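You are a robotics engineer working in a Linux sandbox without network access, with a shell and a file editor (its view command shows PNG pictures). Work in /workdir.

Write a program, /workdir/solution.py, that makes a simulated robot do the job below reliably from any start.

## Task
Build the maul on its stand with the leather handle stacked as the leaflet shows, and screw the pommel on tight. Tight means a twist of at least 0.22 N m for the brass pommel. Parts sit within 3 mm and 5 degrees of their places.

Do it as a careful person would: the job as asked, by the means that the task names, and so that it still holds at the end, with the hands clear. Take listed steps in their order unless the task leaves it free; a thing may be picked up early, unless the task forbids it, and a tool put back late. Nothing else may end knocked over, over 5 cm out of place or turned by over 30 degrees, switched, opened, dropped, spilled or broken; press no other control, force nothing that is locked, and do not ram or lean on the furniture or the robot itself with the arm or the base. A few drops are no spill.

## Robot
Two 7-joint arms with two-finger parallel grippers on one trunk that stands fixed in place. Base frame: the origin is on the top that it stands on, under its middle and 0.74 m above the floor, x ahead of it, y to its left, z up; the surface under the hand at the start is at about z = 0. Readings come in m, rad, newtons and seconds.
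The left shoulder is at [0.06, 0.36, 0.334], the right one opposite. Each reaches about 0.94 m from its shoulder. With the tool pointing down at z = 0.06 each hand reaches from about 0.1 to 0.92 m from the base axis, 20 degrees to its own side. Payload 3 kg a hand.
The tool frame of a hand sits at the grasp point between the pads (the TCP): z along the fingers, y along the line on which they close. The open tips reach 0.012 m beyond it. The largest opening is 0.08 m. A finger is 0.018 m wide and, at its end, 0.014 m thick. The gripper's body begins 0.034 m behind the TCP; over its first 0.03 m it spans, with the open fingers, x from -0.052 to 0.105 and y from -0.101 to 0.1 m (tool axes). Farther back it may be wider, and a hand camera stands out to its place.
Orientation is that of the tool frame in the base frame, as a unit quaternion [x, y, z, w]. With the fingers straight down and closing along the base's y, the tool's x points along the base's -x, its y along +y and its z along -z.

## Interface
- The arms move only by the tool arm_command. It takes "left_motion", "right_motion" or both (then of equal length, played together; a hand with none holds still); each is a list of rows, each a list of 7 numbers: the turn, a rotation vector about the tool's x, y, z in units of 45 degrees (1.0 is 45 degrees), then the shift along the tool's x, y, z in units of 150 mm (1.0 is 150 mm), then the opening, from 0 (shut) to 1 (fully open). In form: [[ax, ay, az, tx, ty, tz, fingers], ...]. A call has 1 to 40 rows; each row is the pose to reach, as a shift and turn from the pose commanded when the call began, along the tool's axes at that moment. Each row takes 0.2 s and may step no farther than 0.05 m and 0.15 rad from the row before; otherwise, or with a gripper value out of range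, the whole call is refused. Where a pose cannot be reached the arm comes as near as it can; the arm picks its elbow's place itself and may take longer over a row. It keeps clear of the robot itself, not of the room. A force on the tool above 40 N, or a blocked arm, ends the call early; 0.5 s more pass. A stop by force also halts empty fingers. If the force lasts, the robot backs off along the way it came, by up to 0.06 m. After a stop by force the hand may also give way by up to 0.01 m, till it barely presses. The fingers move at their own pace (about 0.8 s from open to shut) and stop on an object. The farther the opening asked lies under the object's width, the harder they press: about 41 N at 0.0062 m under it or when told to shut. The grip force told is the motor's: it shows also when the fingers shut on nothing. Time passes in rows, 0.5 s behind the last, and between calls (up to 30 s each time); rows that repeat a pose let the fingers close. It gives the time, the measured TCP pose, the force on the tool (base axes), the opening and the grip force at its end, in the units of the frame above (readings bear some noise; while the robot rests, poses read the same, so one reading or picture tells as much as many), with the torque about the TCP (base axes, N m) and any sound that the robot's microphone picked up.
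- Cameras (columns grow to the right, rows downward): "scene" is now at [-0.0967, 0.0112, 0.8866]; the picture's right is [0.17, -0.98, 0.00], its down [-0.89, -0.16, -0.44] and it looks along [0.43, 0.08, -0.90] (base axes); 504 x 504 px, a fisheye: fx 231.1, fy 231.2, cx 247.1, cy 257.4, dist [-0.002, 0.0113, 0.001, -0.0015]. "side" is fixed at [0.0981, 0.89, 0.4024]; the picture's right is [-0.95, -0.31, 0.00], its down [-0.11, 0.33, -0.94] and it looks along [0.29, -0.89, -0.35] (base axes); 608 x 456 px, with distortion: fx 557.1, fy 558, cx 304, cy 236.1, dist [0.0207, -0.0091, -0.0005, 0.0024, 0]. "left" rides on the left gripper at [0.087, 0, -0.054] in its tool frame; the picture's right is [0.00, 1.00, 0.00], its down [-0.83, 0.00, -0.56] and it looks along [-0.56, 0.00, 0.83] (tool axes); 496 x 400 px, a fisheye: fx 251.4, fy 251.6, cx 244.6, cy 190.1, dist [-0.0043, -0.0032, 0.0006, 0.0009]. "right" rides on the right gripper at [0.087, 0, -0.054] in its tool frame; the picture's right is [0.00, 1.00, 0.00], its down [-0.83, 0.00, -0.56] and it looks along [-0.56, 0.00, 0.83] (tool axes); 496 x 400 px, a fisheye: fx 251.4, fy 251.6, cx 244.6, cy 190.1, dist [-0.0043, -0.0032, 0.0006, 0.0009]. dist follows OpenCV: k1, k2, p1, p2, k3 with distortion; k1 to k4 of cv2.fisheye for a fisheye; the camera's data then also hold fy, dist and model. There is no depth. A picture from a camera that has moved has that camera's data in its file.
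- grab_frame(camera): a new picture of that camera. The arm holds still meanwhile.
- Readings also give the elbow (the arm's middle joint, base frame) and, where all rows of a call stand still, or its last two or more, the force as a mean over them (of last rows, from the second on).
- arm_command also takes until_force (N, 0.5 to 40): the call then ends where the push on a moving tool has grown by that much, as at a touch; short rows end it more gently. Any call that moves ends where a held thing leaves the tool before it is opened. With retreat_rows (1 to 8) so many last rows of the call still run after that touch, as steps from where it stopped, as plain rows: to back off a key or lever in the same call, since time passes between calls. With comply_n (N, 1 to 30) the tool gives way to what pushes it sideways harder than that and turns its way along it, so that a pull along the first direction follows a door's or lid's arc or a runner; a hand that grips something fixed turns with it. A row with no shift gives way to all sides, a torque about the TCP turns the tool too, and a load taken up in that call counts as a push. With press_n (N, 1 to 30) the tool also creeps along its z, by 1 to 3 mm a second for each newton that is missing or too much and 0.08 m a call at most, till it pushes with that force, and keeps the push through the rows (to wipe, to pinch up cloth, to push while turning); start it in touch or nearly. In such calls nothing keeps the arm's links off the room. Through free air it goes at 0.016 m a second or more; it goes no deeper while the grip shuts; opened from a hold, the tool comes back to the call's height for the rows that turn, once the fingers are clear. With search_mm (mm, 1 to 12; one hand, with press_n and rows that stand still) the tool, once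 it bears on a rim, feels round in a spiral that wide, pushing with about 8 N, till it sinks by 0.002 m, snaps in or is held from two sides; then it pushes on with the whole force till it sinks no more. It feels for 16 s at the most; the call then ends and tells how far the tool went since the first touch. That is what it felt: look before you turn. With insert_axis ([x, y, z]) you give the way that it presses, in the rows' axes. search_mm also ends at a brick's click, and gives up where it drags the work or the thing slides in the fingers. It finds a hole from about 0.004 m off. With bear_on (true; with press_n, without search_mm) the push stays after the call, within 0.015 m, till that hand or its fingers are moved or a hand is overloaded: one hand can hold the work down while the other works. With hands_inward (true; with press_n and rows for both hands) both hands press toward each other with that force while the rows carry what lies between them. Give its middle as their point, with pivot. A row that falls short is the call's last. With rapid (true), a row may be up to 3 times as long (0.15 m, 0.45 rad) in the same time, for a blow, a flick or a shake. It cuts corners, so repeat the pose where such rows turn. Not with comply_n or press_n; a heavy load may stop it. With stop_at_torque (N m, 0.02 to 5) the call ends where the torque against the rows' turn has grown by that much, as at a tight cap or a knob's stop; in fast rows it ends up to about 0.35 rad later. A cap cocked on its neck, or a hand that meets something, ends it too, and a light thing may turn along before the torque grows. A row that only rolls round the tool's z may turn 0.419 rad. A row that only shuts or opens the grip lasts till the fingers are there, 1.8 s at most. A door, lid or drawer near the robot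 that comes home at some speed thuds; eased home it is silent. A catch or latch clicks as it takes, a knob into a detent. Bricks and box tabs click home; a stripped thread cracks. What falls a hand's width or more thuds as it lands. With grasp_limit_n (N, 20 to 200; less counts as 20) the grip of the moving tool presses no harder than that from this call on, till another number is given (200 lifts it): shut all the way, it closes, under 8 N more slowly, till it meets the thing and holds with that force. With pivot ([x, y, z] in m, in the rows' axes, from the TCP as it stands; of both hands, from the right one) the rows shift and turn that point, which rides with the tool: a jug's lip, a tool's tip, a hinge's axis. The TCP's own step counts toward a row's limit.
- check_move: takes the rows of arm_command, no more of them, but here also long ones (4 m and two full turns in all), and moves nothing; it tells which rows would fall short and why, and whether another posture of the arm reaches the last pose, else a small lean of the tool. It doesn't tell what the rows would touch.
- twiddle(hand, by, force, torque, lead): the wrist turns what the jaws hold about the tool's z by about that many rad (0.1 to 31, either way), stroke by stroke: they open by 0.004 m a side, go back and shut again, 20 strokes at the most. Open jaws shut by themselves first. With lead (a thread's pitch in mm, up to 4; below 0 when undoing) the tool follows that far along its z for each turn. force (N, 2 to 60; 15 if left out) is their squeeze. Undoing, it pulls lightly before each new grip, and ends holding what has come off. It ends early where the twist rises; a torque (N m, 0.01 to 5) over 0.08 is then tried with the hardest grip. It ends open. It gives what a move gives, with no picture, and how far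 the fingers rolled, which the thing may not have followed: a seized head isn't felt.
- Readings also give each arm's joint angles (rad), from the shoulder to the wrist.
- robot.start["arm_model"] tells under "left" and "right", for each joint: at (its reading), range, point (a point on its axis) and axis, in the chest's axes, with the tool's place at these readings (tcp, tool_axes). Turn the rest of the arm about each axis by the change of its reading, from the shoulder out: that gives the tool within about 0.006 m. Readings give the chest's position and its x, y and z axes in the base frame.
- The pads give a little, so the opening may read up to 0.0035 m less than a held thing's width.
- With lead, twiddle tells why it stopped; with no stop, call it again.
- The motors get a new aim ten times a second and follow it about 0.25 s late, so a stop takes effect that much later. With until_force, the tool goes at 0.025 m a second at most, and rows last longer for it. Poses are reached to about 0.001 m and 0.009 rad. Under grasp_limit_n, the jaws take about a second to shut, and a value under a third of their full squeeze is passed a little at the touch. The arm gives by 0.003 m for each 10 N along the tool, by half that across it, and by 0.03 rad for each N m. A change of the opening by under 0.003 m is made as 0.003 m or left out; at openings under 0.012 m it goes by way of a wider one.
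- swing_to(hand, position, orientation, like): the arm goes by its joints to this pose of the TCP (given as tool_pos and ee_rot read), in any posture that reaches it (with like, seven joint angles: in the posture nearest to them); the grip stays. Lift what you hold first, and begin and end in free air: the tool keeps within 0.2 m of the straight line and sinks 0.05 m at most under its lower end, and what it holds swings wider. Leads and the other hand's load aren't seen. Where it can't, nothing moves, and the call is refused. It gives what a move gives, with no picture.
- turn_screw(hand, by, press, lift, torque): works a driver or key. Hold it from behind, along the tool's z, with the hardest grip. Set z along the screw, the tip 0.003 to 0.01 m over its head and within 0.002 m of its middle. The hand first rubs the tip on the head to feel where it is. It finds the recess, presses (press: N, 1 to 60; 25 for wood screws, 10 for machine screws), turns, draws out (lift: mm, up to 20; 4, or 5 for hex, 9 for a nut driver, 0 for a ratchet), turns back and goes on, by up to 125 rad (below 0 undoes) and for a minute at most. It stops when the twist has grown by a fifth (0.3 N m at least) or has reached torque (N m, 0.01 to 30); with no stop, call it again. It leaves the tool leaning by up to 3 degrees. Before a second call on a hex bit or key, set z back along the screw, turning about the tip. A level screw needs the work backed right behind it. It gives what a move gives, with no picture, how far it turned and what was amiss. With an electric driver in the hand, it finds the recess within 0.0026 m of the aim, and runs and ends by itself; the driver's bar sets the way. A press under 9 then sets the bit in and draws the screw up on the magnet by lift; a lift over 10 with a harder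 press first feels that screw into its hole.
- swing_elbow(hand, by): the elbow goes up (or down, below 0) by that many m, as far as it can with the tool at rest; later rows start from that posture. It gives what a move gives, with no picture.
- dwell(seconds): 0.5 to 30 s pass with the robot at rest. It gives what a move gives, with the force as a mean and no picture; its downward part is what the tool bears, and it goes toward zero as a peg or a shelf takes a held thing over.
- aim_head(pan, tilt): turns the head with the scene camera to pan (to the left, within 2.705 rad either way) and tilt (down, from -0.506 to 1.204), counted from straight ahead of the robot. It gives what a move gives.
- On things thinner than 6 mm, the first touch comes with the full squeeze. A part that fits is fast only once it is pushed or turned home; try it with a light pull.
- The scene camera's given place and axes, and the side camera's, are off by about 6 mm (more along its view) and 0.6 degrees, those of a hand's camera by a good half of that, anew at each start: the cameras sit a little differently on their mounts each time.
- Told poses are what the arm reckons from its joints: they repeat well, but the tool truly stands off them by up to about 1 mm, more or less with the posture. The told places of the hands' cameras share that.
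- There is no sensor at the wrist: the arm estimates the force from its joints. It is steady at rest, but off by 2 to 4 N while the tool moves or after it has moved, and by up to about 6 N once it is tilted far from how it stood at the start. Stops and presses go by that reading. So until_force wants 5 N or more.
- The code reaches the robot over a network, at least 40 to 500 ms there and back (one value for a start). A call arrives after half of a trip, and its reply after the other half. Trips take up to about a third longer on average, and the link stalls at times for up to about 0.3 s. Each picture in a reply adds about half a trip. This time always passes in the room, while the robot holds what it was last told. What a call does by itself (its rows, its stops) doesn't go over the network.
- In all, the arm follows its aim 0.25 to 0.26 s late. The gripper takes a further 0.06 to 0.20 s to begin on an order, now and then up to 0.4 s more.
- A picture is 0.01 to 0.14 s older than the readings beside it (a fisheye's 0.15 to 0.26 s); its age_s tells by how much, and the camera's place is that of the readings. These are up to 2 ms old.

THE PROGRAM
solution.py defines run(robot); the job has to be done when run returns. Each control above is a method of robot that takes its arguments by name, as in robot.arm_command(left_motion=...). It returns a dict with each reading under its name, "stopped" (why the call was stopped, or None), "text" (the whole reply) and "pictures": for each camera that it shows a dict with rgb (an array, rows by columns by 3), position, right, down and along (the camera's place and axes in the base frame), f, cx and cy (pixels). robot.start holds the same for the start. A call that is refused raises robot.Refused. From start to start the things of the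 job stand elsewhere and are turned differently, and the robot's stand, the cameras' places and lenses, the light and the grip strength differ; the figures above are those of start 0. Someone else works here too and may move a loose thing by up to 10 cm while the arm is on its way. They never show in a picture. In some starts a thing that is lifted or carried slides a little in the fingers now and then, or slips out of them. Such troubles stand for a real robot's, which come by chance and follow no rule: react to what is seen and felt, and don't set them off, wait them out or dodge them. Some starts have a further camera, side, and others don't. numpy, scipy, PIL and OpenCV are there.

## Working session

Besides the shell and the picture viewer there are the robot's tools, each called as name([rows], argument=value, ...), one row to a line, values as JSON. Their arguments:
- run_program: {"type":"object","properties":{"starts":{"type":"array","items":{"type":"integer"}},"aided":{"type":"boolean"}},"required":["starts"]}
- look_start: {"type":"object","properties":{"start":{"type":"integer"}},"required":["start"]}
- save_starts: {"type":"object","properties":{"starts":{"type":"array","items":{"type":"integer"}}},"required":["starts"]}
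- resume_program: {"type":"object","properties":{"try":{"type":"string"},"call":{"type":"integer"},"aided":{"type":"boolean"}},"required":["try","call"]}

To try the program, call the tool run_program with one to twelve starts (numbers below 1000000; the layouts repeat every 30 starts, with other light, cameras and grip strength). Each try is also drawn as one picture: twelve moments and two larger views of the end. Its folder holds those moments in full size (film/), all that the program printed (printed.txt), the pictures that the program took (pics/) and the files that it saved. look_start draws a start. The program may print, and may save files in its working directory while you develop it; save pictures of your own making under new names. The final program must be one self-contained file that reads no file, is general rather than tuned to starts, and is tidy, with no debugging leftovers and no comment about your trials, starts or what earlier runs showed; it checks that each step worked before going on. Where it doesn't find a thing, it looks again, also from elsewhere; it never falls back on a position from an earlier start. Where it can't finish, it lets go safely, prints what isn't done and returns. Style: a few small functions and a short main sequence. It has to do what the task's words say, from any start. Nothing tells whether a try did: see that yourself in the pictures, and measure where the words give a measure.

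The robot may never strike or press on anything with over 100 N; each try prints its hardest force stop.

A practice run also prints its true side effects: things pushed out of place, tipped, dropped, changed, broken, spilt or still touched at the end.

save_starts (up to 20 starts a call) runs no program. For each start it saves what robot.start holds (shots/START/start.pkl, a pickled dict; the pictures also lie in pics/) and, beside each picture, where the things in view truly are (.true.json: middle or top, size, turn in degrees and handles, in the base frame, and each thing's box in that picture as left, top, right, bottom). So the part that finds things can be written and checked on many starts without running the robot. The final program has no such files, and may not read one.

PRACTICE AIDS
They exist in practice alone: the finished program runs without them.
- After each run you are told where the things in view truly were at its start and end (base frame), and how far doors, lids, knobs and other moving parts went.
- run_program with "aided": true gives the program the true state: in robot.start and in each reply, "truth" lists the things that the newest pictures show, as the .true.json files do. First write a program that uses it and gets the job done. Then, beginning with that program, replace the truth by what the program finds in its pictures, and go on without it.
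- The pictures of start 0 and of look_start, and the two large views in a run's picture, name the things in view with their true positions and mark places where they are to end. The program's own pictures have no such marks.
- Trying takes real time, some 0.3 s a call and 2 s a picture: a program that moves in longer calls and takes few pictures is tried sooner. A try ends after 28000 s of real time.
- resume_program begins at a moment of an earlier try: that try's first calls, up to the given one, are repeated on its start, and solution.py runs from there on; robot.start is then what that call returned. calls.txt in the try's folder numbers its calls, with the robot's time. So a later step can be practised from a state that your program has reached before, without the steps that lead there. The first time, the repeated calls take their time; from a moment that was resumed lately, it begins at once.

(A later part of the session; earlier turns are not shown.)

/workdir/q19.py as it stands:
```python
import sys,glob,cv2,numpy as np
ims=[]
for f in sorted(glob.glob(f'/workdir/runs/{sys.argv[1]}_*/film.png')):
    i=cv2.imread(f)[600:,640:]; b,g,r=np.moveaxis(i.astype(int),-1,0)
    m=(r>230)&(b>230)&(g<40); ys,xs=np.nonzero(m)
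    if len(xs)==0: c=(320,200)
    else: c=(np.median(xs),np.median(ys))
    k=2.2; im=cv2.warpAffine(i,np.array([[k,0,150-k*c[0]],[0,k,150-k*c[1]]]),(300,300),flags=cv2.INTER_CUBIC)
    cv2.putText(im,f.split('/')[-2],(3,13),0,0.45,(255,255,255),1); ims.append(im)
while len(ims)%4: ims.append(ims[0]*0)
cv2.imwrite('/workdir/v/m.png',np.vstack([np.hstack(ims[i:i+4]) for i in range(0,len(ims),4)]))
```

run_program(starts=[420,421,423,425,426,428,434,436,438,444,447,448])

```text
start 420: the program ran to its end; ended at 744 s after 414 calls; force stops 0; side effects: none; picture: runs/048_start420/film.png
truly, at the start (base frame, m): maul stand middle [0.351, 0.009, 0.013], turned -153.0 degrees; maul rod middle [0.348, 0.41, 0.113], turned 13.0 degrees; maul head middle [0.396, 0.222, 0.044], turned 44.0 degrees; brass bolster middle [0.42, 0.302, 0.015], turned -80.0 degrees; black leather disc middle [0.161, -0.158, 0.006], turned 16.0 degrees; turquoise leather spacer middle [0.251, 0.349, 0.02], turned -91.0 degrees; tan leather disc middle [0.407, -0.202, 0.015], turned -15.0 degrees; natural leather disc middle [0.25, 0.209, 0.015], turned -91.0 degrees; red leather spacer middle [0.26, -0.18, 0.02], turned -90.0 degrees; tan leather disc middle [0.421, 0.403, 0.015], turned 78.0 degrees; red leather spacer middle [0.33, -0.39, 0.02], turned -90.0 degrees; natural leather disc middle [0.369, -0.15, 0.015], turned 174.0 degrees; tan leather disc middle [0.165, -0.251, 0.006], turned 180.0 degrees; turquoise leather spacer middle [0.33, -0.32, 0.02], turned -90.0 degrees; black leather disc middle [0.273, 0.414, 0.015], turned -57.0 degrees; steel washer middle [0.26, -0.25, 0.019], turned -90.0 degrees
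truly, at the end (base frame, m): maul stand middle [0.351, 0.009, 0.013], turned -153.0 degrees; maul rod middle [0.351, 0.009, 0.122], turned -30.0 degrees; maul head middle [0.352, 0.009, 0.062], turned 15.0 degrees; brass bolster middle [0.351, 0.009, 0.102], turned -109.0 degrees; black leather disc middle [0.351, 0.009, 0.206], turned -44.0 degrees; turquoise leather spacer middle [0.351, 0.009, 0.197], turned -74.0 degrees; tan leather disc middle [0.352, 0.009, 0.131], turned 65.0 degrees; natural leather disc middle [0.351, 0.009, 0.177], turned -61.0 degrees; red leather spacer middle [0.351, 0.009, 0.151], turned -119.0 degrees; tan leather disc middle [0.352, 0.009, 0.16], turned 45.0 degrees; red leather spacer middle [0.351, 0.009, 0.168], turned -105.0 degrees; natural leather disc middle [0.351, 0.009, 0.143], turned -153.0 degrees; tan leather disc middle [0.351, 0.009, 0.189], turned 136.0 degrees; turquoise leather spacer middle [0.352, 0.009, 0.122], turned -98.0 degrees; black leather disc middle [0.352, 0.009, 0.114], turned -77.0 degrees; steel washer middle [0.351, 0.009, 0.213], turned -121.0 degrees
The maul is built and its pommel is tight.

start 421: the program ran to its end; ended at 754 s after 407 calls; force stops 0; side effects: none; picture: runs/048_start421/film.png
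truly, at the start (base frame, m): maul stand middle [0.33, 0.07, 0.013], turned 62.0 degrees; maul rod middle [0.416, 0.5, 0.113], turned -25.0 degrees; maul head middle [0.365, 0.345, 0.044], turned -90.0 degrees; brass bolster middle [0.443, 0.316, 0.014], turned -94.0 degrees; black leather disc middle [0.214, -0.241, 0.013], turned -90.0 degrees; turquoise leather spacer middle [0.26, 0.41, 0.02], turned -90.0 degrees; tan leather disc middle [0.354, -0.222, 0.015], turned 1.0 degrees; natural leather disc middle [0.3, 0.466, 0.015], turned 47.0 degrees; red leather spacer middle [0.26, -0.13, 0.02], turned -90.0 degrees; tan leather disc middle [0.29, 0.527, 0.012], turned -76.0 degrees; red leather spacer middle [0.33, -0.34, 0.02], turned -90.0 degrees; natural leather disc middle [0.398, -0.129, 0.015], turned 100.0 degrees; tan leather disc middle [0.144, -0.192, 0.006], turned 83.0 degrees; turquoise leather spacer middle [0.33, -0.27, 0.02], turned -90.0 degrees; black leather disc middle [0.435, 0.426, 0.015], turned 124.0 degrees; steel washer middle [0.26, -0.2, 0.019], turned -90.0 degrees
truly, at the end (base frame, m): maul stand middle [0.33, 0.07, 0.013], turned 62.0 degrees; maul rod middle [0.33, 0.07, 0.122], turned -55.0 degrees; maul head middle [0.33, 0.07, 0.062], turned -144.0 degrees; brass bolster middle [0.33, 0.07, 0.102], turned -101.0 degrees; black leather disc middle [0.33, 0.07, 0.114], turned -115.0 degrees; turquoise leather spacer middle [0.33, 0.071, 0.122], turned -116.0 degrees; tan leather disc middle [0.33, 0.071, 0.131], turned -23.0 degrees; natural leather disc middle [0.329, 0.07, 0.177], turned -68.0 degrees; red leather spacer middle [0.33, 0.071, 0.151], turned -134.0 degrees; tan leather disc middle [0.33, 0.07, 0.189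], turned -85.0 degrees; red leather spacer middle [0.329, 0.07, 0.168], turned -98.0 degrees; natural leather disc middle [0.33, 0.071, 0.143], turned 106.0 degrees; tan leather disc middle [0.33, 0.071, 0.16], turned 3.0 degrees; turquoise leather spacer middle [0.329, 0.07, 0.197], turned -101.0 degrees; black leather disc middle [0.329, 0.07, 0.206], turned 99.0 degrees; steel washer middle [0.329, 0.07, 0.213], turned -129.0 degrees
The maul is built and its pommel is tight.

start 423: the program ran to its end; ended at 711 s after 420 calls; force stops 0; side effects: none; picture: runs/048_start423/film.png
truly, at the start (base frame, m): maul stand middle [0.297, -0.068, 0.013], turned 85.0 degrees; maul rod middle [0.581, 0.258, 0.014], turned 177.0 degrees; maul head middle [0.373, 0.165, 0.044], turned -2.0 degrees; brass bolster middle [0.353, 0.414, 0.015], turned 64.0 degrees; black leather disc middle [0.149, -0.199, 0.006], turned -14.0 degrees; turquoise leather spacer middle [0.26, 0.31, 0.02], turned -90.0 degrees; tan leather disc middle [0.439, -0.328, 0.015], turned -175.0 degrees; natural leather disc middle [0.254, 0.414, 0.015], turned -7.0 degrees; red leather spacer middle [0.26, -0.23, 0.02], turned -90.0 degrees; tan leather disc middle [0.439, 0.327, 0.015], turned -69.0 degrees; red leather spacer middle [0.33, -0.44, 0.02], turned -90.0 degrees; natural leather disc middle [0.412, -0.251, 0.015], turned -141.0 degrees; tan leather disc middle [0.235, -0.37, 0.015], turned -61.0 degrees; turquoise leather spacer middle [0.33, -0.37, 0.02], turned -90.0 degrees; black leather disc middle [0.279, 0.359, 0.015], turned 3.0 degrees; steel washer middle [0.26, -0.3, 0.019], turned -90.0 degrees
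truly, at the end (base frame, m): maul stand middle [0.297, -0.068, 0.013], turned 85.0 degrees; maul head middle [0.297, -0.069, 0.062], turned 12.0 degrees; brass bolster middle [0.296, -0.068, 0.102], turned 59.0 degrees; black leather disc middle [0.297, -0.068, 0.206], turned -92.0 degrees; turquoise leather spacer middle [0.297, -0.068, 0.122], turned -101.0 degrees; tan leather disc middle [0.296, -0.068, 0.16], turned -123.0 degrees; natural leather disc middle [0.297, -0.068, 0.143], turned -25.0 degrees; red leather spacer middle [0.297, -0.068, 0.151], turned -78.0 degrees; tan leather disc middle [0.297, -0.068, 0.131], turned -104.0 degrees; red leather spacer middle [0.297, -0.068, 0.168], turned -19.0 degrees; natural leather disc middle [0.297, -0.068, 0.177], turned -101.0 degrees; tan leather disc middle [0.297, -0.068, 0.189], turned -36.0 degrees; turquoise leather spacer middle [0.297, -0.068, 0.197], turned -49.0 degrees; black leather disc middle [0.296, -0.068, 0.114], turned -1.0 degrees; steel washer middle [0.297, -0.068, 0.213], turned -80.0 degrees; brass pommel middle [0.297, -0.068, 0.226], turned 14.0 degrees
The maul is built and its pommel is tight.

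start 425: the program ran to its end; ended at 779 s after 408 calls; force stops 0; side effects: none; picture: runs/048_start425/film.png
truly, at the start (base frame, m): maul stand middle [0.354, 0.065, 0.013], turned 130.0 degrees; maul rod middle [0.332, 0.473, 0.113], turned 145.0 degrees; maul head middle [0.458, 0.416, 0.041], turned -52.0 degrees; brass bolster middle [0.364, 0.232, 0.014], turned -141.0 degrees; black leather disc middle [0.156, -0.122, 0.006], turned -71.0 degrees; turquoise leather spacer middle [0.26, 0.415, 0.02], turned -90.0 degrees; tan leather disc middle [0.407, -0.224, 0.015], turned -58.0 degrees; natural leather disc middle [0.377, 0.365, 0.015], turned -101.0 degrees; red leather spacer middle [0.26, -0.13, 0.02], turned -90.0 degrees; tan leather disc middle [0.214, 0.524, 0.012], turned -100.0 degrees; red leather spacer middle [0.33, -0.34, 0.02], turned -90.0 degrees; natural leather disc middle [0.4, -0.147, 0.015], turned 47.0 degrees; tan leather disc middle [0.26, -0.285, 0.015], turned 170.0 degrees; turquoise leather spacer middle [0.33, -0.27, 0.02], turned -90.0 degrees; black leather disc middle [0.216, 0.47, 0.013], turned -164.0 degrees; steel washer middle [0.26, -0.2, 0.019], turned -90.0 degrees
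truly, at the end (base frame, m): maul stand middle [0.354, 0.065, 0.013], turned 130.0 degrees; maul rod middle [0.354, 0.065, 0.122], turned 73.0 degrees; maul head middle [0.353, 0.065, 0.062], turned -114.0 degrees; brass bolster middle [0.354, 0.066, 0.102], turned 128.0 degrees; black leather disc middle [0.353, 0.066, 0.206], turned -106.0 degrees; turquoise leather spacer middle [0.353, 0.065, 0.122], turned -93.0 degrees; tan leather disc middle [0.354, 0.066, 0.16], turned -45.0 degrees; natural leather disc middle [0.353, 0.065, 0.143], turned -107.0 degrees; red leather spacer middle [0.353, 0.065, 0.168], turned -138.0 degrees; tan leather disc middle [0.353, 0.065, 0.131], turned -133.0 degrees; red leather spacer middle [0.353, 0.065, 0.151], turned -63.0 degrees; natural leather disc middle [0.353, 0.066, 0.177], turned 46.0 degrees; tan leather disc middle [0.353, 0.065, 0.189], turned 122.0 degrees; turquoise leather spacer middle [0.353, 0.066, 0.197], turned -123.0 degrees; black leather disc middle [0.353, 0.065, 0.114], turned 163.0 degrees; steel washer middle [0.353, 0.066, 0.213], turned -93.0 degrees
The maul is built and its pommel is tight.

start 426: the program ran to its end; ended at 680 s after 434 calls; force stops 0; side effects: none; picture: runs/048_start426/film.png
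truly, at the start (base frame, m): maul stand middle [0.353, 0.08, 0.013], turned -81.0 degrees; maul rod middle [0.577, 0.465, 0.015], turned -12.0 degrees; maul head middle [0.345, 0.538, 0.041], turned -147.0 degrees; brass bolster middle [0.365, 0.27, 0.015], turned -90.0 degrees; black leather disc middle [0.182, -0.252, 0.006], turned 98.0 degrees; turquoise leather spacer middle [0.26, 0.41, 0.02], turned -90.0 degrees; tan leather disc middle [0.447, -0.283, 0.013], turned 84.0 degrees; natural leather disc middle [0.214, 0.52, 0.012], turned -134.0 degrees; red leather spacer middle [0.26, -0.13, 0.02], turned -90.0 degrees; tan leather disc middle [0.445, 0.343, 0.013], turned -69.0 degrees; red leather spacer middle [0.33, -0.34, 0.02], turned -90.0 degrees; natural leather disc middle [0.394, -0.166, 0.015], turned -73.0 degrees; tan leather disc middle [0.221, -0.309, 0.015], turned -72.0 degrees; turquoise leather spacer middle [0.33, -0.27, 0.02], turned -90.0 degrees; black leather disc middle [0.26, 0.34, 0.015], turned -90.0 degrees; steel washer middle [0.26, -0.2, 0.019], turned -90.0 degrees
truly, at the end (base frame, m): maul stand middle [0.353, 0.08, 0.013], turned -81.0 degrees; maul head middle [0.352, 0.08, 0.062], turned -163.0 degrees; brass bolster middle [0.352, 0.08, 0.102], turned -134.0 degrees; black leather disc middle [0.352, 0.081, 0.206], turned 36.0 degrees; turquoise leather spacer middle [0.352, 0.081, 0.122], turned -92.0 degrees; tan leather disc middle [0.352, 0.08, 0.16], turned 107.0 degrees; natural leather disc middle [0.353, 0.081, 0.143], turned 163.0 degrees; red leather spacer middle [0.352, 0.08, 0.168], turned -138.0 degrees; tan leather disc middle [0.352, 0.081, 0.189], turned -116.0 degrees; red leather spacer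 middle [0.352, 0.081, 0.151], turned -78.0 degrees; natural leather disc middle [0.352, 0.081, 0.177], turned -69.0 degrees; tan leather disc middle [0.352, 0.08, 0.131], turned -108.0 degrees; turquoise leather spacer middle [0.352, 0.081, 0.197], turned -77.0 degrees; black leather disc middle [0.352, 0.081, 0.114], turned -22.0 degrees; steel washer middle [0.352, 0.081, 0.213], turned -93.0 degrees; brass pommel middle [0.353, 0.081, 0.226], turned -89.0 degrees
The maul is built and its pommel is tight.

start 428: the program ran to its end; ended at 724 s after 454 calls; force stops 0; side effects: none; picture: runs/048_start428/film.png
truly, at the start (base frame, m): maul stand middle [0.353, 0.069, 0.013], turned -118.0 degrees; maul rod middle [0.581, 0.376, 0.014], turned -3.0 degrees; maul head middle [0.34, 0.49, 0.044], turned 21.0 degrees; brass bolster middle [0.373, 0.411, 0.015], turned -47.0 degrees; black leather disc middle [0.132, -0.251, 0.006], turned 167.0 degrees; turquoise leather spacer middle [0.26, 0.41, 0.02], turned -90.0 degrees; tan leather disc middle [0.39, -0.121, 0.015], turned -137.0 degrees; natural leather disc middle [0.362, 0.326, 0.015], turned 81.0 degrees; red leather spacer middle [0.26, -0.13, 0.02], turned -90.0 degrees; tan leather disc middle [0.387, 0.241, 0.015], turned -166.0 degrees; red leather spacer middle [0.33, -0.34, 0.02], turned -90.0 degrees; natural leather disc middle [0.446, -0.211, 0.013], turned 159.0 degrees; tan leather disc middle [0.261, -0.283, 0.015], turned -123.0 degrees; turquoise leather spacer middle [0.33, -0.27, 0.02], turned -90.0 degrees; black leather disc middle [0.208, 0.423, 0.011], turned -179.0 degrees; steel washer middle [0.26, -0.2, 0.019], turned -90.0 degrees
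truly, at the end (base frame, m): maul stand middle [0.353, 0.069, 0.013], turned -119.0 degrees; maul rod middle [0.353, 0.069, 0.122], turned 125.0 degrees; maul head middle [0.353, 0.07, 0.062], turned 10.0 degrees; brass bolster middle [0.353, 0.069, 0.102], turned -102.0 degrees; black leather disc middle [0.353, 0.069, 0.114], turned 78.0 degrees; turquoise leather spacer middle [0.353, 0.069, 0.122], turned -118.0 degrees; tan leather disc middle [0.353, 0.069, 0.131], turned -123.0 degrees; natural leather disc middle [0.353, 0.069, 0.177], turned 24.0 degrees; red leather spacer middle [0.353, 0.069, 0.168], turned -149.0 degrees; tan leather disc middle [0.353, 0.069, 0.16], turned -175.0 degrees; red leather spacer middle [0.353, 0.069, 0.151], turned -57.0 degrees; natural leather disc middle [0.353, 0.069, 0.143], turned -162.0 degrees; tan leather disc middle [0.353, 0.069, 0.189], turned -177.0 degrees; turquoise leather spacer middle [0.353, 0.069, 0.197], turned -100.0 degrees; black leather disc middle [0.353, 0.069, 0.206], turned 129.0 degrees; steel washer middle [0.353, 0.069, 0.213], turned -130.0 degrees
The maul is built and its pommel is tight.

start 434: the program ran to its end; ended at 830 s after 516 calls; force stops 0; side effects: none; picture: runs/048_start434/film.png
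truly, at the start (base frame, m): maul stand middle [0.312, 0.022, 0.013], turned 177.0 degrees; maul rod middle [0.363, 0.456, 0.113], turned -92.0 degrees; maul head middle [0.451, 0.416, 0.041], turned 139.0 degrees; brass bolster middle [0.373, 0.279, 0.015], turned 156.0 degrees; black leather disc middle [0.222, -0.276, 0.015], turned 19.0 degrees; turquoise leather spacer middle [0.257, 0.434, 0.02], turned -92.0 degrees; tan leather disc middle [0.422, -0.291, 0.015], turned -38.0 degrees; natural leather disc middle [0.365, 0.346, 0.015], turned 8.0 degrees; red leather spacer middle [0.26, -0.13, 0.02], turned -90.0 degrees; tan leather disc middle [0.284, 0.532, 0.015], turned 39.0 degrees; red leather spacer middle [0.33, -0.34, 0.02], turned -90.0 degrees; natural leather disc middle [0.362, -0.169, 0.015], turned -71.0 degrees; tan leather disc middle [0.119, -0.244, 0.006], turned -178.0 degrees; turquoise leather spacer middle [0.33, -0.27, 0.02], turned -90.0 degrees; black leather disc middle [0.397, 0.531, 0.015], turned -148.0 degrees; steel washer middle [0.26, -0.2, 0.019], turned -90.0 degrees
truly, at the end (base frame, m): maul stand middle [0.312, 0.022, 0.013], turned 177.0 degrees; maul rod middle [0.312, 0.022, 0.122], turned -60.0 degrees; maul head middle [0.312, 0.022, 0.062], turned 129.0 degrees; brass bolster middle [0.313, 0.022, 0.102], turned 144.0 degrees; black leather disc middle [0.312, 0.022, 0.206], turned 10.0 degrees; turquoise leather spacer middle [0.312, 0.022, 0.122], turned -112.0 degrees; tan leather disc middle [0.312, 0.022, 0.16], turned 17.0 degrees; natural leather disc middle [0.312, 0.022, 0.143], turned -14.0 degrees; red leather spacer middle [0.312, 0.022, 0.151], turned -95.0 degrees; tan leather disc middle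 [0.312, 0.022, 0.131], turned -38.0 degrees; red leather spacer middle [0.312, 0.022, 0.168], turned -64.0 degrees; natural leather disc middle [0.312, 0.022, 0.177], turned -24.0 degrees; tan leather disc middle [0.312, 0.022, 0.189], turned 128.0 degrees; turquoise leather spacer middle [0.312, 0.022, 0.197], turned -99.0 degrees; black leather disc middle [0.312, 0.022, 0.114], turned 68.0 degrees; steel washer middle [0.312, 0.022, 0.213], turned -114.0 degrees
the bolster slipped out of the fingers; trying again
the natural disc slipped out of the fingers; trying again
the natural disc slipped out of the fingers; trying again
The maul is built and its pommel is tight.

start 436: the program ran to its end; ended at 905 s after 484 calls; force stops 0; side effects: none; picture: runs/048_start436/film.png
truly, at the start (base frame, m): maul stand middle [0.341, 0.091, 0.013], turned -82.0 degrees; maul rod middle [0.325, 0.711, -0.015], turned 163.0 degrees; maul head middle [0.407, 0.359, 0.044], turned 73.0 degrees; brass bolster middle [0.399, 0.504, 0.015], turned -85.0 degrees; black leather disc middle [0.091, -0.139, 0.006], turned -20.0 degrees; turquoise leather spacer middle [0.258, 0.421, 0.02], turned -90.0 degrees; tan leather disc middle [0.401, -0.162, 0.015], turned 21.0 degrees; natural leather disc middle [0.41, 0.282, 0.015], turned 147.0 degrees; red leather spacer middle [0.26, -0.13, 0.02], turned -90.0 degrees; tan leather disc middle [0.206, 0.497, 0.011], turned -76.0 degrees; red leather spacer middle [0.33, -0.34, 0.02], turned -90.0 degrees; natural leather disc middle [0.301, -0.388, 0.012], turned 101.0 degrees; tan leather disc middle [0.117, -0.222, 0.006], turned 30.0 degrees; turquoise leather spacer middle [0.33, -0.27, 0.02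], turned -90.0 degrees; black leather disc middle [0.258, 0.351, 0.015], turned -90.0 degrees; steel washer middle [0.26, -0.2, 0.019], turned -90.0 degrees
truly, at the end (base frame, m): maul stand middle [0.341, 0.091, 0.013], turned -82.0 degrees; maul rod middle [0.341, 0.091, 0.122], turned 41.0 degrees; maul head middle [0.34, 0.091, 0.062], turned 54.0 degrees; brass bolster middle [0.341, 0.091, 0.102], turned -134.0 degrees; black leather disc middle [0.34, 0.092, 0.206], turned -54.0 degrees; turquoise leather spacer middle [0.341, 0.091, 0.122], turned -109.0 degrees; tan leather disc middle [0.34, 0.092, 0.16], turned 30.0 degrees; natural leather disc middle [0.34, 0.092, 0.143], turned 143.0 degrees; red leather spacer middle [0.34, 0.091, 0.151], turned -125.0 degrees; tan leather disc middle [0.34, 0.091, 0.131], turned -166.0 degrees; red leather spacer middle [0.34, 0.091, 0.168], turned -109.0 degrees; natural leather disc middle [0.34, 0.091, 0.177], turned 37.0 degrees; tan leather disc middle [0.34, 0.092, 0.189], turned -49.0 degrees; turquoise leather spacer middle [0.34, 0.092, 0.197], turned -109.0 degrees; black leather disc middle [0.34, 0.091, 0.114], turned -64.0 degrees; steel washer middle [0.34, 0.092, 0.213], turned -94.0 degrees
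the pommel slipped out of the fingers; trying again
The maul is built and its pommel is tight.

start 438: the program ran to its end; ended at 716 s after 430 calls; force stops 0; side effects: none; picture: runs/048_start438/film.png
truly, at the start (base frame, m): maul stand middle [0.311, 0.071, 0.013], turned -95.0 degrees; maul rod middle [0.365, 0.435, 0.113], turned -90.0 degrees; maul head middle [0.455, 0.415, 0.041], turned 23.0 degrees; brass bolster middle [0.365, 0.27, 0.015], turned -90.0 degrees; black leather disc middle [0.281, -0.28, 0.015], turned 171.0 degrees; turquoise leather spacer middle [0.26, 0.41, 0.02], turned -90.0 degrees; tan leather disc middle [0.376, -0.201, 0.015], turned -70.0 degrees; natural leather disc middle [0.26, 0.27, 0.015], turned -90.0 degrees; red leather spacer middle [0.26, -0.13, 0.02], turned -90.0 degrees; tan leather disc middle [0.215, 0.518, 0.013], turned -72.0 degrees; red leather spacer middle [0.33, -0.34, 0.02], turned -90.0 degrees; natural leather disc middle [0.411, -0.347, 0.015], turned -74.0 degrees; tan leather disc middle [0.214, -0.325, 0.013], turned 84.0 degrees; turquoise leather spacer middle [0.33, -0.27, 0.02], turned -90.0 degrees; black leather disc middle [0.329, 0.512, 0.015], turned 47.0 degrees; steel washer middle [0.26, -0.2, 0.019], turned -90.0 degrees
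truly, at the end (base frame, m): maul stand middle [0.311, 0.071, 0.013], turned -95.0 degrees; maul rod middle [0.311, 0.071, 0.122], turned -94.0 degrees; maul head middle [0.311, 0.071, 0.062], turned -123.0 degrees; brass bolster middle [0.311, 0.071, 0.103], turned -123.0 degrees; black leather disc middle [0.281, -0.28, 0.015], turned 171.0 degrees; turquoise leather spacer middle [0.286, 0.415, 0.012], turned -92.0 degrees; tan leather disc middle [0.311, 0.072, 0.131], turned -66.0 degrees; natural leather disc middle [0.311, 0.071, 0.143], turned -125.0 degrees; red leather spacer middle [0.311, 0.071, 0.151], turned -140.0 degrees; tan leather disc middle [0.215, 0.518, 0.013], turned -72.0 degrees; red leather spacer middle [0.311, 0.071, 0.168], turned -82.0 degrees; natural leather disc middle [0.711, -0.076, 0.006], turned -18.0 degrees; tan leather disc middle [0.311, 0.071, 0.16], turned 27.0 degrees; turquoise leather spacer middle [0.311, 0.071, 0.122], turned 44.0 degrees; black leather disc middle [0.311, 0.071, 0.114], turned 74.0 degrees; steel washer middle [0.26, -0.2, 0.019], turned -90.0 degrees
the head slipped out of the fingers; trying again
the turquoise spacer slipped out of the fingers; trying again
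the natural disc slipped out of the fingers; trying again
no natural disc in view; trying again
no natural disc in view; trying again
no natural disc in view
giving up. Not done: natural disc, tan disc, turquoise spacer, black disc, washer, pommel, tightening the pommel

start 444: the program ran to its end; ended at 717 s after 453 calls; force stops 0; side effects: none; picture: runs/048_start444/film.png
truly, at the start (base frame, m): maul stand middle [0.356, 0.009, 0.013], turned 160.0 degrees; maul rod middle [0.362, 0.631, 0.0], turned 5.0 degrees; maul head middle [0.367, 0.258, 0.044], turned 117.0 degrees; brass bolster middle [0.453, 0.304, 0.011], turned -123.0 degrees; black leather disc middle [0.206, -0.381, 0.011], turned -64.0 degrees; turquoise leather spacer middle [0.26, 0.36, 0.02], turned -90.0 degrees; tan leather disc middle [0.348, -0.182, 0.015], turned -22.0 degrees; natural leather disc middle [0.26, 0.22, 0.015], turned -90.0 degrees; red leather spacer middle [0.26, -0.18, 0.02], turned -90.0 degrees; tan leather disc middle [0.368, 0.362, 0.015], turned 132.0 degrees; red leather spacer middle [0.33, -0.39, 0.02], turned -90.0 degrees; natural leather disc middle [0.382, -0.32, 0.015], turned 80.0 degrees; tan leather disc middle [0.193, -0.236, 0.006], turned -141.0 degrees; turquoise leather spacer middle [0.33, -0.32, 0.02], turned -90.0 degrees; black leather disc middle [0.438, 0.413, 0.015], turned -166.0 degrees; steel washer middle [0.26, -0.25, 0.019], turned -90.0 degrees
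truly, at the end (base frame, m): maul stand middle [0.356, 0.008, 0.013], turned 160.0 degrees; maul rod middle [0.356, 0.008, 0.122], turned 103.0 degrees; maul head middle [0.356, 0.009, 0.062], turned 100.0 degrees; brass bolster middle [0.356, 0.009, 0.102], turned -170.0 degrees; black leather disc middle [0.356, 0.009, 0.206], turned 41.0 degrees; turquoise leather spacer middle [0.356, 0.009, 0.122], turned -62.0 degrees; tan leather disc middle [0.356, 0.008, 0.131], turned -37.0 degrees; natural leather disc middle [0.356, 0.009, 0.143], turned -77.0 degrees; red leather spacer middle [0.356, 0.008, 0.151], turned -107.0 degrees; tan leather disc middle [0.356, 0.009, 0.16], turned 115.0 degrees; red leather spacer middle [0.355, 0.008, 0.168], turned -47.0 degrees; natural leather disc middle [0.356, 0.009, 0.177], turned 106.0 degrees; tan leather disc middle [0.355, 0.009, 0.189], turned -150.0 degrees; turquoise leather spacer middle [0.356, 0.009, 0.197], turned -77.0 degrees; black leather disc middle [0.356, 0.008, 0.114], turned 149.0 degrees; steel washer middle [0.356, 0.009, 0.213], turned -109.0 degrees
The maul is built and its pommel is tight.

start 447: the program ran to its end; ended at 665 s after 427 calls; force stops 0; side effects: none; picture: runs/048_start447/film.png
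truly, at the start (base frame, m): maul stand middle [0.257, -0.024, 0.013], turned -31.0 degrees; maul rod middle [0.354, 0.391, 0.113], turned -123.0 degrees; maul head middle [0.398, 0.292, 0.041], turned 64.0 degrees; brass bolster middle [0.315, 0.199, 0.015], turned -6.0 degrees; black leather disc middle [0.033, -0.206, 0.006], turned 129.0 degrees; turquoise leather spacer middle [0.2, 0.36, 0.02], turned -87.0 degrees; tan leather disc middle [0.334, -0.419, 0.015], turned 2.0 degrees; natural leather disc middle [0.207, 0.22, 0.015], turned -87.0 degrees; red leather spacer middle [0.21, -0.18, 0.02], turned -90.0 degrees; tan leather disc middle [0.346, 0.465, 0.015], turned 37.0 degrees; red leather spacer middle [0.28, -0.39, 0.02], turned -90.0 degrees; natural leather disc middle [0.367, -0.177, 0.015], turned -81.0 degrees; tan leather disc middle [0.121, -0.22, 0.006], turned -29.0 degrees; turquoise leather spacer middle [0.28, -0.32, 0.02], turned -90.0 degrees; black leather disc middle [0.205, 0.444, 0.015], turned 37.0 degrees; steel washer middle [0.21, -0.25, 0.019], turned -90.0 degrees
truly, at the end (base frame, m): maul stand middle [0.257, -0.024, 0.013], turned -31.0 degrees; maul rod middle [0.257, -0.024, 0.122], turned -148.0 degrees; maul head middle [0.257, -0.024, 0.062], turned 4.0 degrees; brass bolster middle [0.256, -0.025, 0.102], turned -50.0 degrees; black leather disc middle [0.256, -0.024, 0.206], turned 116.0 degrees; turquoise leather spacer middle [0.256, -0.025, 0.197], turned -100.0 degrees; tan leather disc middle [0.256, -0.024, 0.16], turned 61.0 degrees; natural leather disc middle [0.256, -0.024, 0.143], turned -94.0 degrees; red leather spacer middle [0.256, -0.024, 0.151], turned -58.0 degrees; tan leather disc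 middle [0.257, -0.024, 0.131], turned -7.0 degrees; red leather spacer middle [0.256, -0.024, 0.168], turned 1.0 degrees; natural leather disc middle [0.256, -0.024, 0.177], turned -95.0 degrees; tan leather disc middle [0.256, -0.024, 0.189], turned -87.0 degrees; turquoise leather spacer middle [0.256, -0.024, 0.122], turned -49.0 degrees; black leather disc middle [0.257, -0.024, 0.114], turned -5.0 degrees; steel washer middle [0.256, -0.024, 0.213], turned -88.0 degrees
The maul is built and its pommel is tight.

start 448: the program ran to its end; ended at 663 s after 417 calls; force stops 0; side effects: none; picture: runs/048_start448/film.png
truly, at the start (base frame, m): maul stand middle [0.345, -0.02, 0.013], turned -73.0 degrees; maul rod middle [0.381, 0.372, 0.113], turned -123.0 degrees; maul head middle [0.381, 0.233, 0.044], turned -2.0 degrees; brass bolster middle [0.365, 0.17, 0.015], turned -90.0 degrees; black leather disc middle [0.21, -0.354, 0.013], turned -102.0 degrees; turquoise leather spacer middle [0.26, 0.31, 0.02], turned -90.0 degrees; tan leather disc middle [0.381, -0.401, 0.015], turned 81.0 degrees; natural leather disc middle [0.454, 0.278, 0.011], turned 88.0 degrees; red leather spacer middle [0.26, -0.227, 0.02], turned -93.0 degrees; tan leather disc middle [0.265, 0.412, 0.015], turned 22.0 degrees; red leather spacer middle [0.321, -0.44, 0.02], turned -93.0 degrees; natural leather disc middle [0.332, -0.193, 0.015], turned 30.0 degrees; tan leather disc middle [0.158, -0.26, 0.006], turned 75.0 degrees; turquoise leather spacer middle [0.324, -0.37, 0.02], turned -93.0 degrees; black leather disc middle [0.26, 0.24, 0.015], turned -90.0 degrees; steel washer middle [0.257, -0.297, 0.019], turned -93.0 degrees
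truly, at the end (base frame, m): maul stand middle [0.345, -0.02, 0.013], turned -73.0 degrees; maul rod middle [0.345, -0.02, 0.122], turned 170.0 degrees; maul head middle [0.345, -0.02, 0.062], turned -27.0 degrees; brass bolster middle [0.344, -0.02, 0.102], turned -115.0 degrees; black leather disc middle [0.345, -0.02, 0.206], turned -157.0 degrees; turquoise leather spacer middle [0.345, -0.02, 0.197], turned -70.0 degrees; tan leather disc middle [0.345, -0.021, 0.131], turned 66.0 degrees; natural leather disc middle [0.345, -0.021, 0.177], turned 109.0 degrees; red leather spacer middle [0.345, -0.02, 0.151], turned -117.0 degrees; tan leather disc middle [0.345, -0.021, 0.16], turned 15.0 degrees; red leather spacer middle [0.345, -0.021, 0.168], turned -41.0 degrees; natural leather disc middle [0.345, -0.02, 0.143], turned 66.0 degrees; tan leather disc middle [0.345, -0.021, 0.189], turned 20.0 degrees; turquoise leather spacer middle [0.345, -0.02, 0.122], turned -66.0 degrees; black leather disc middle [0.344, -0.02, 0.114], turned -40.0 degrees; steel washer middle [0.345, -0.02, 0.213], turned -88.0 degrees
The maul is built and its pommel is tight.
```

View /workdir/runs/047_start412/film.png

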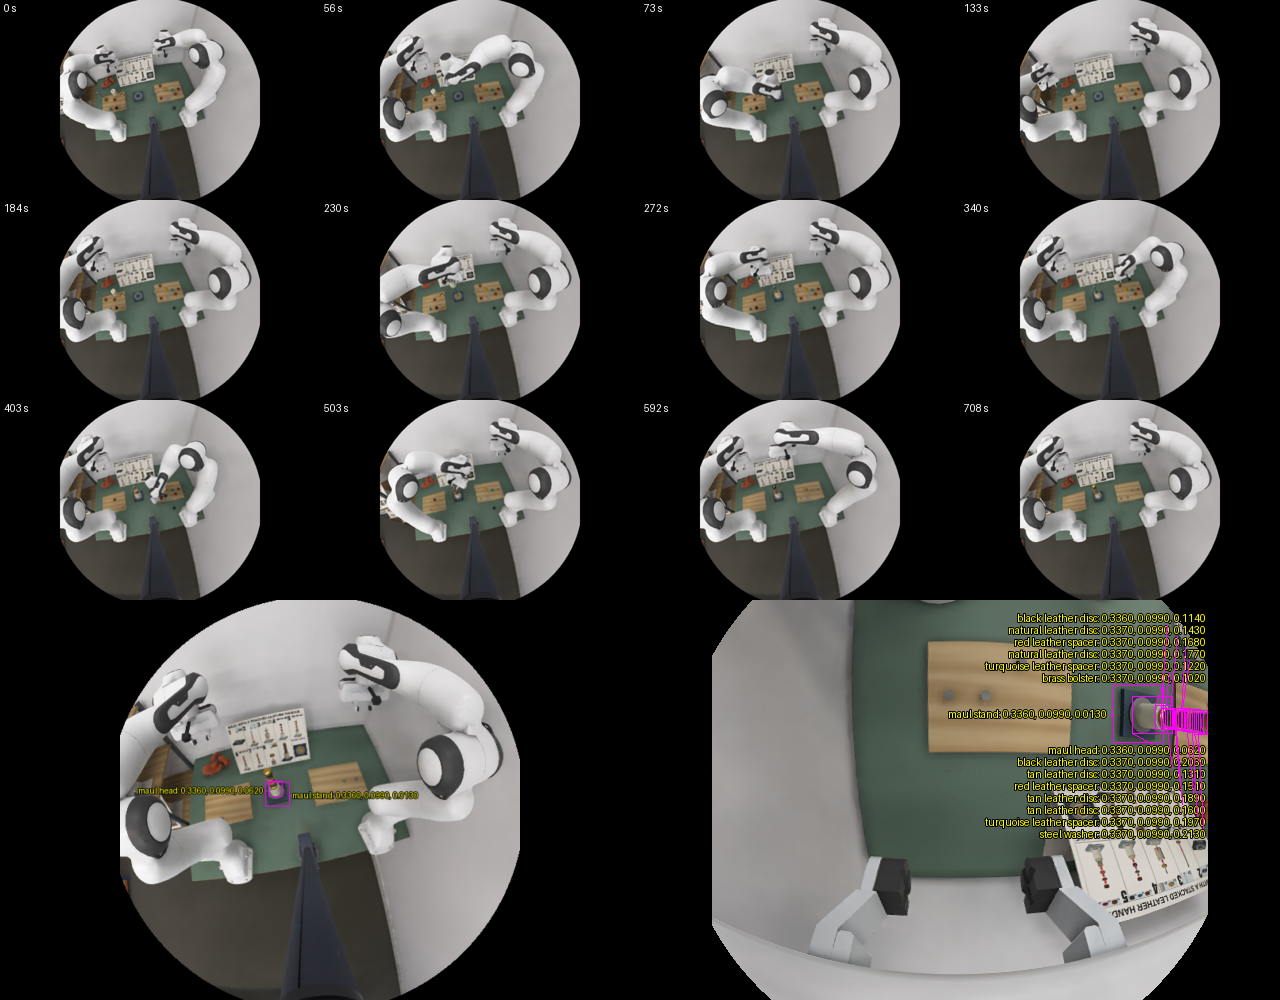

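```bash
cd /workdir; python q19.py 048; cmp solution.py final_047.py && cmp solution.py runs/048_start448/solution.py && echo "solution.py is the tested file"; grep -nE "open\(|NOTE|truth|pickle|imwrite|start [0-9]|run [0-9]" solution.py; cat runs/04[78]_*/printed.txt | sort | uniq -c | sort -rn; grep -l slipped runs/04[78]_*/printed.txt | wc -l
```

```text
solution.py is the tested file
     23 The maul is built and its pommel is tight.
      3 the turquoise spacer slipped out of the fingers; trying again
      3 the natural disc slipped out of the fingers; trying again
      2 the rod slipped out of the fingers; trying again
      2 the pommel slipped out of the fingers; trying again
      2 no natural disc in view; trying again
      1 the right hand fell short; trying again
      1 the head slipped out of the fingers; trying again
      1 the bolster slipped out of the fingers; trying again
      1 no natural disc in view
      1 giving up. Not done: natural disc, tan disc, turquoise spacer, black disc, washer, pommel, tightening the pommel
7
```

View /workdir/runs/048_start438/film.png

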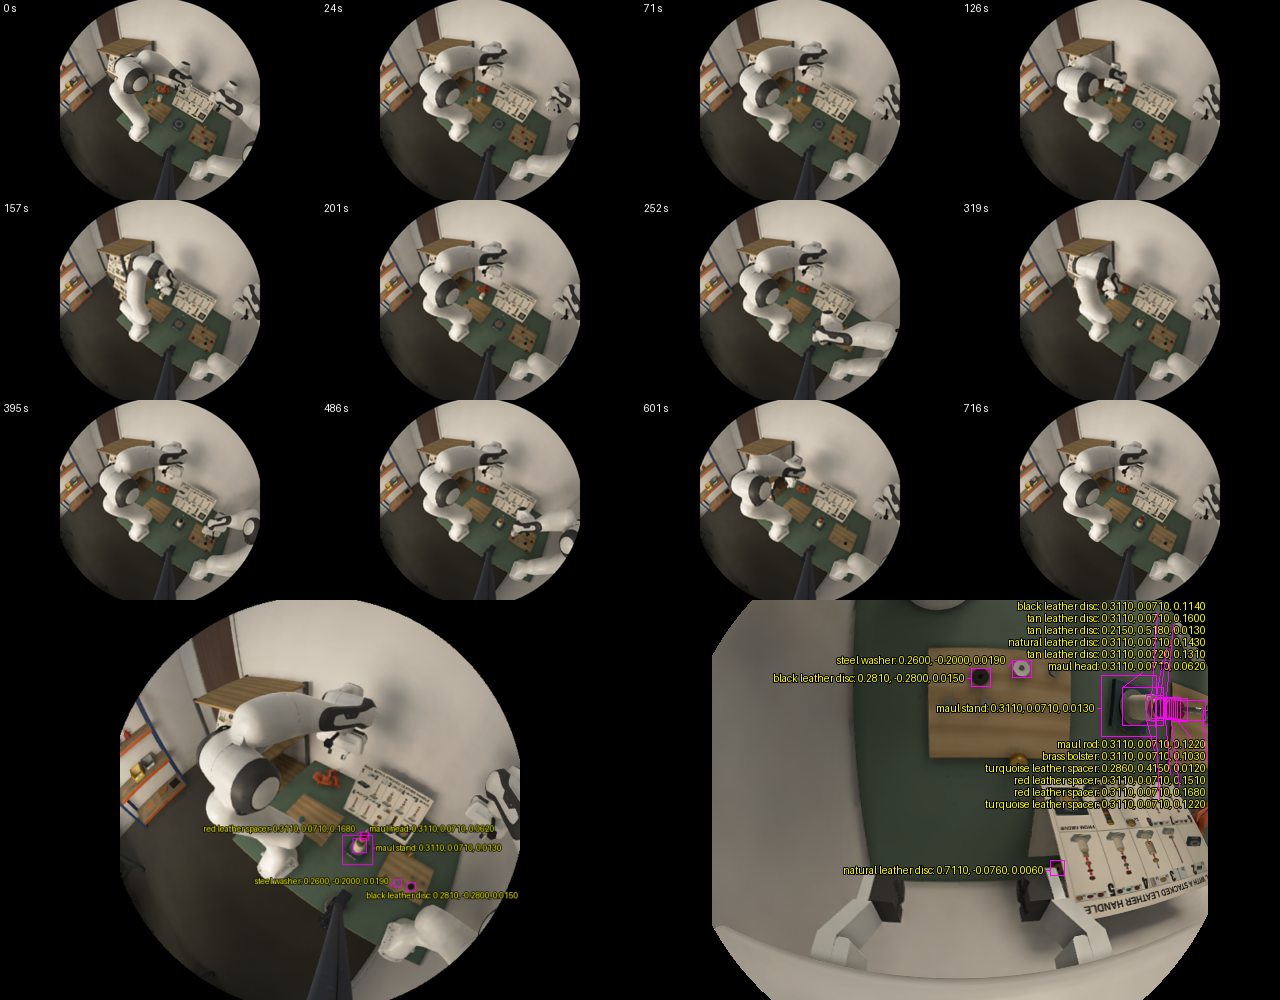

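View /workdir/v/m.png

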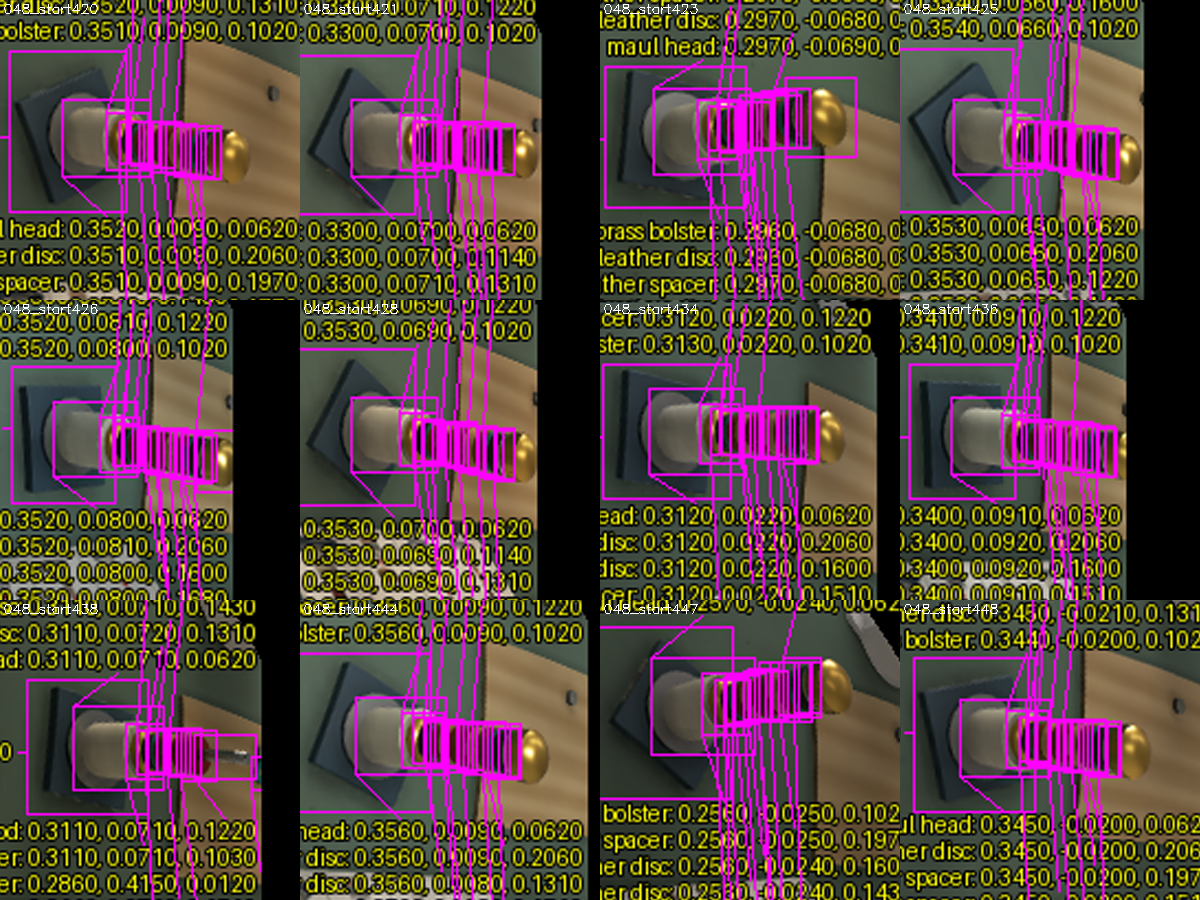

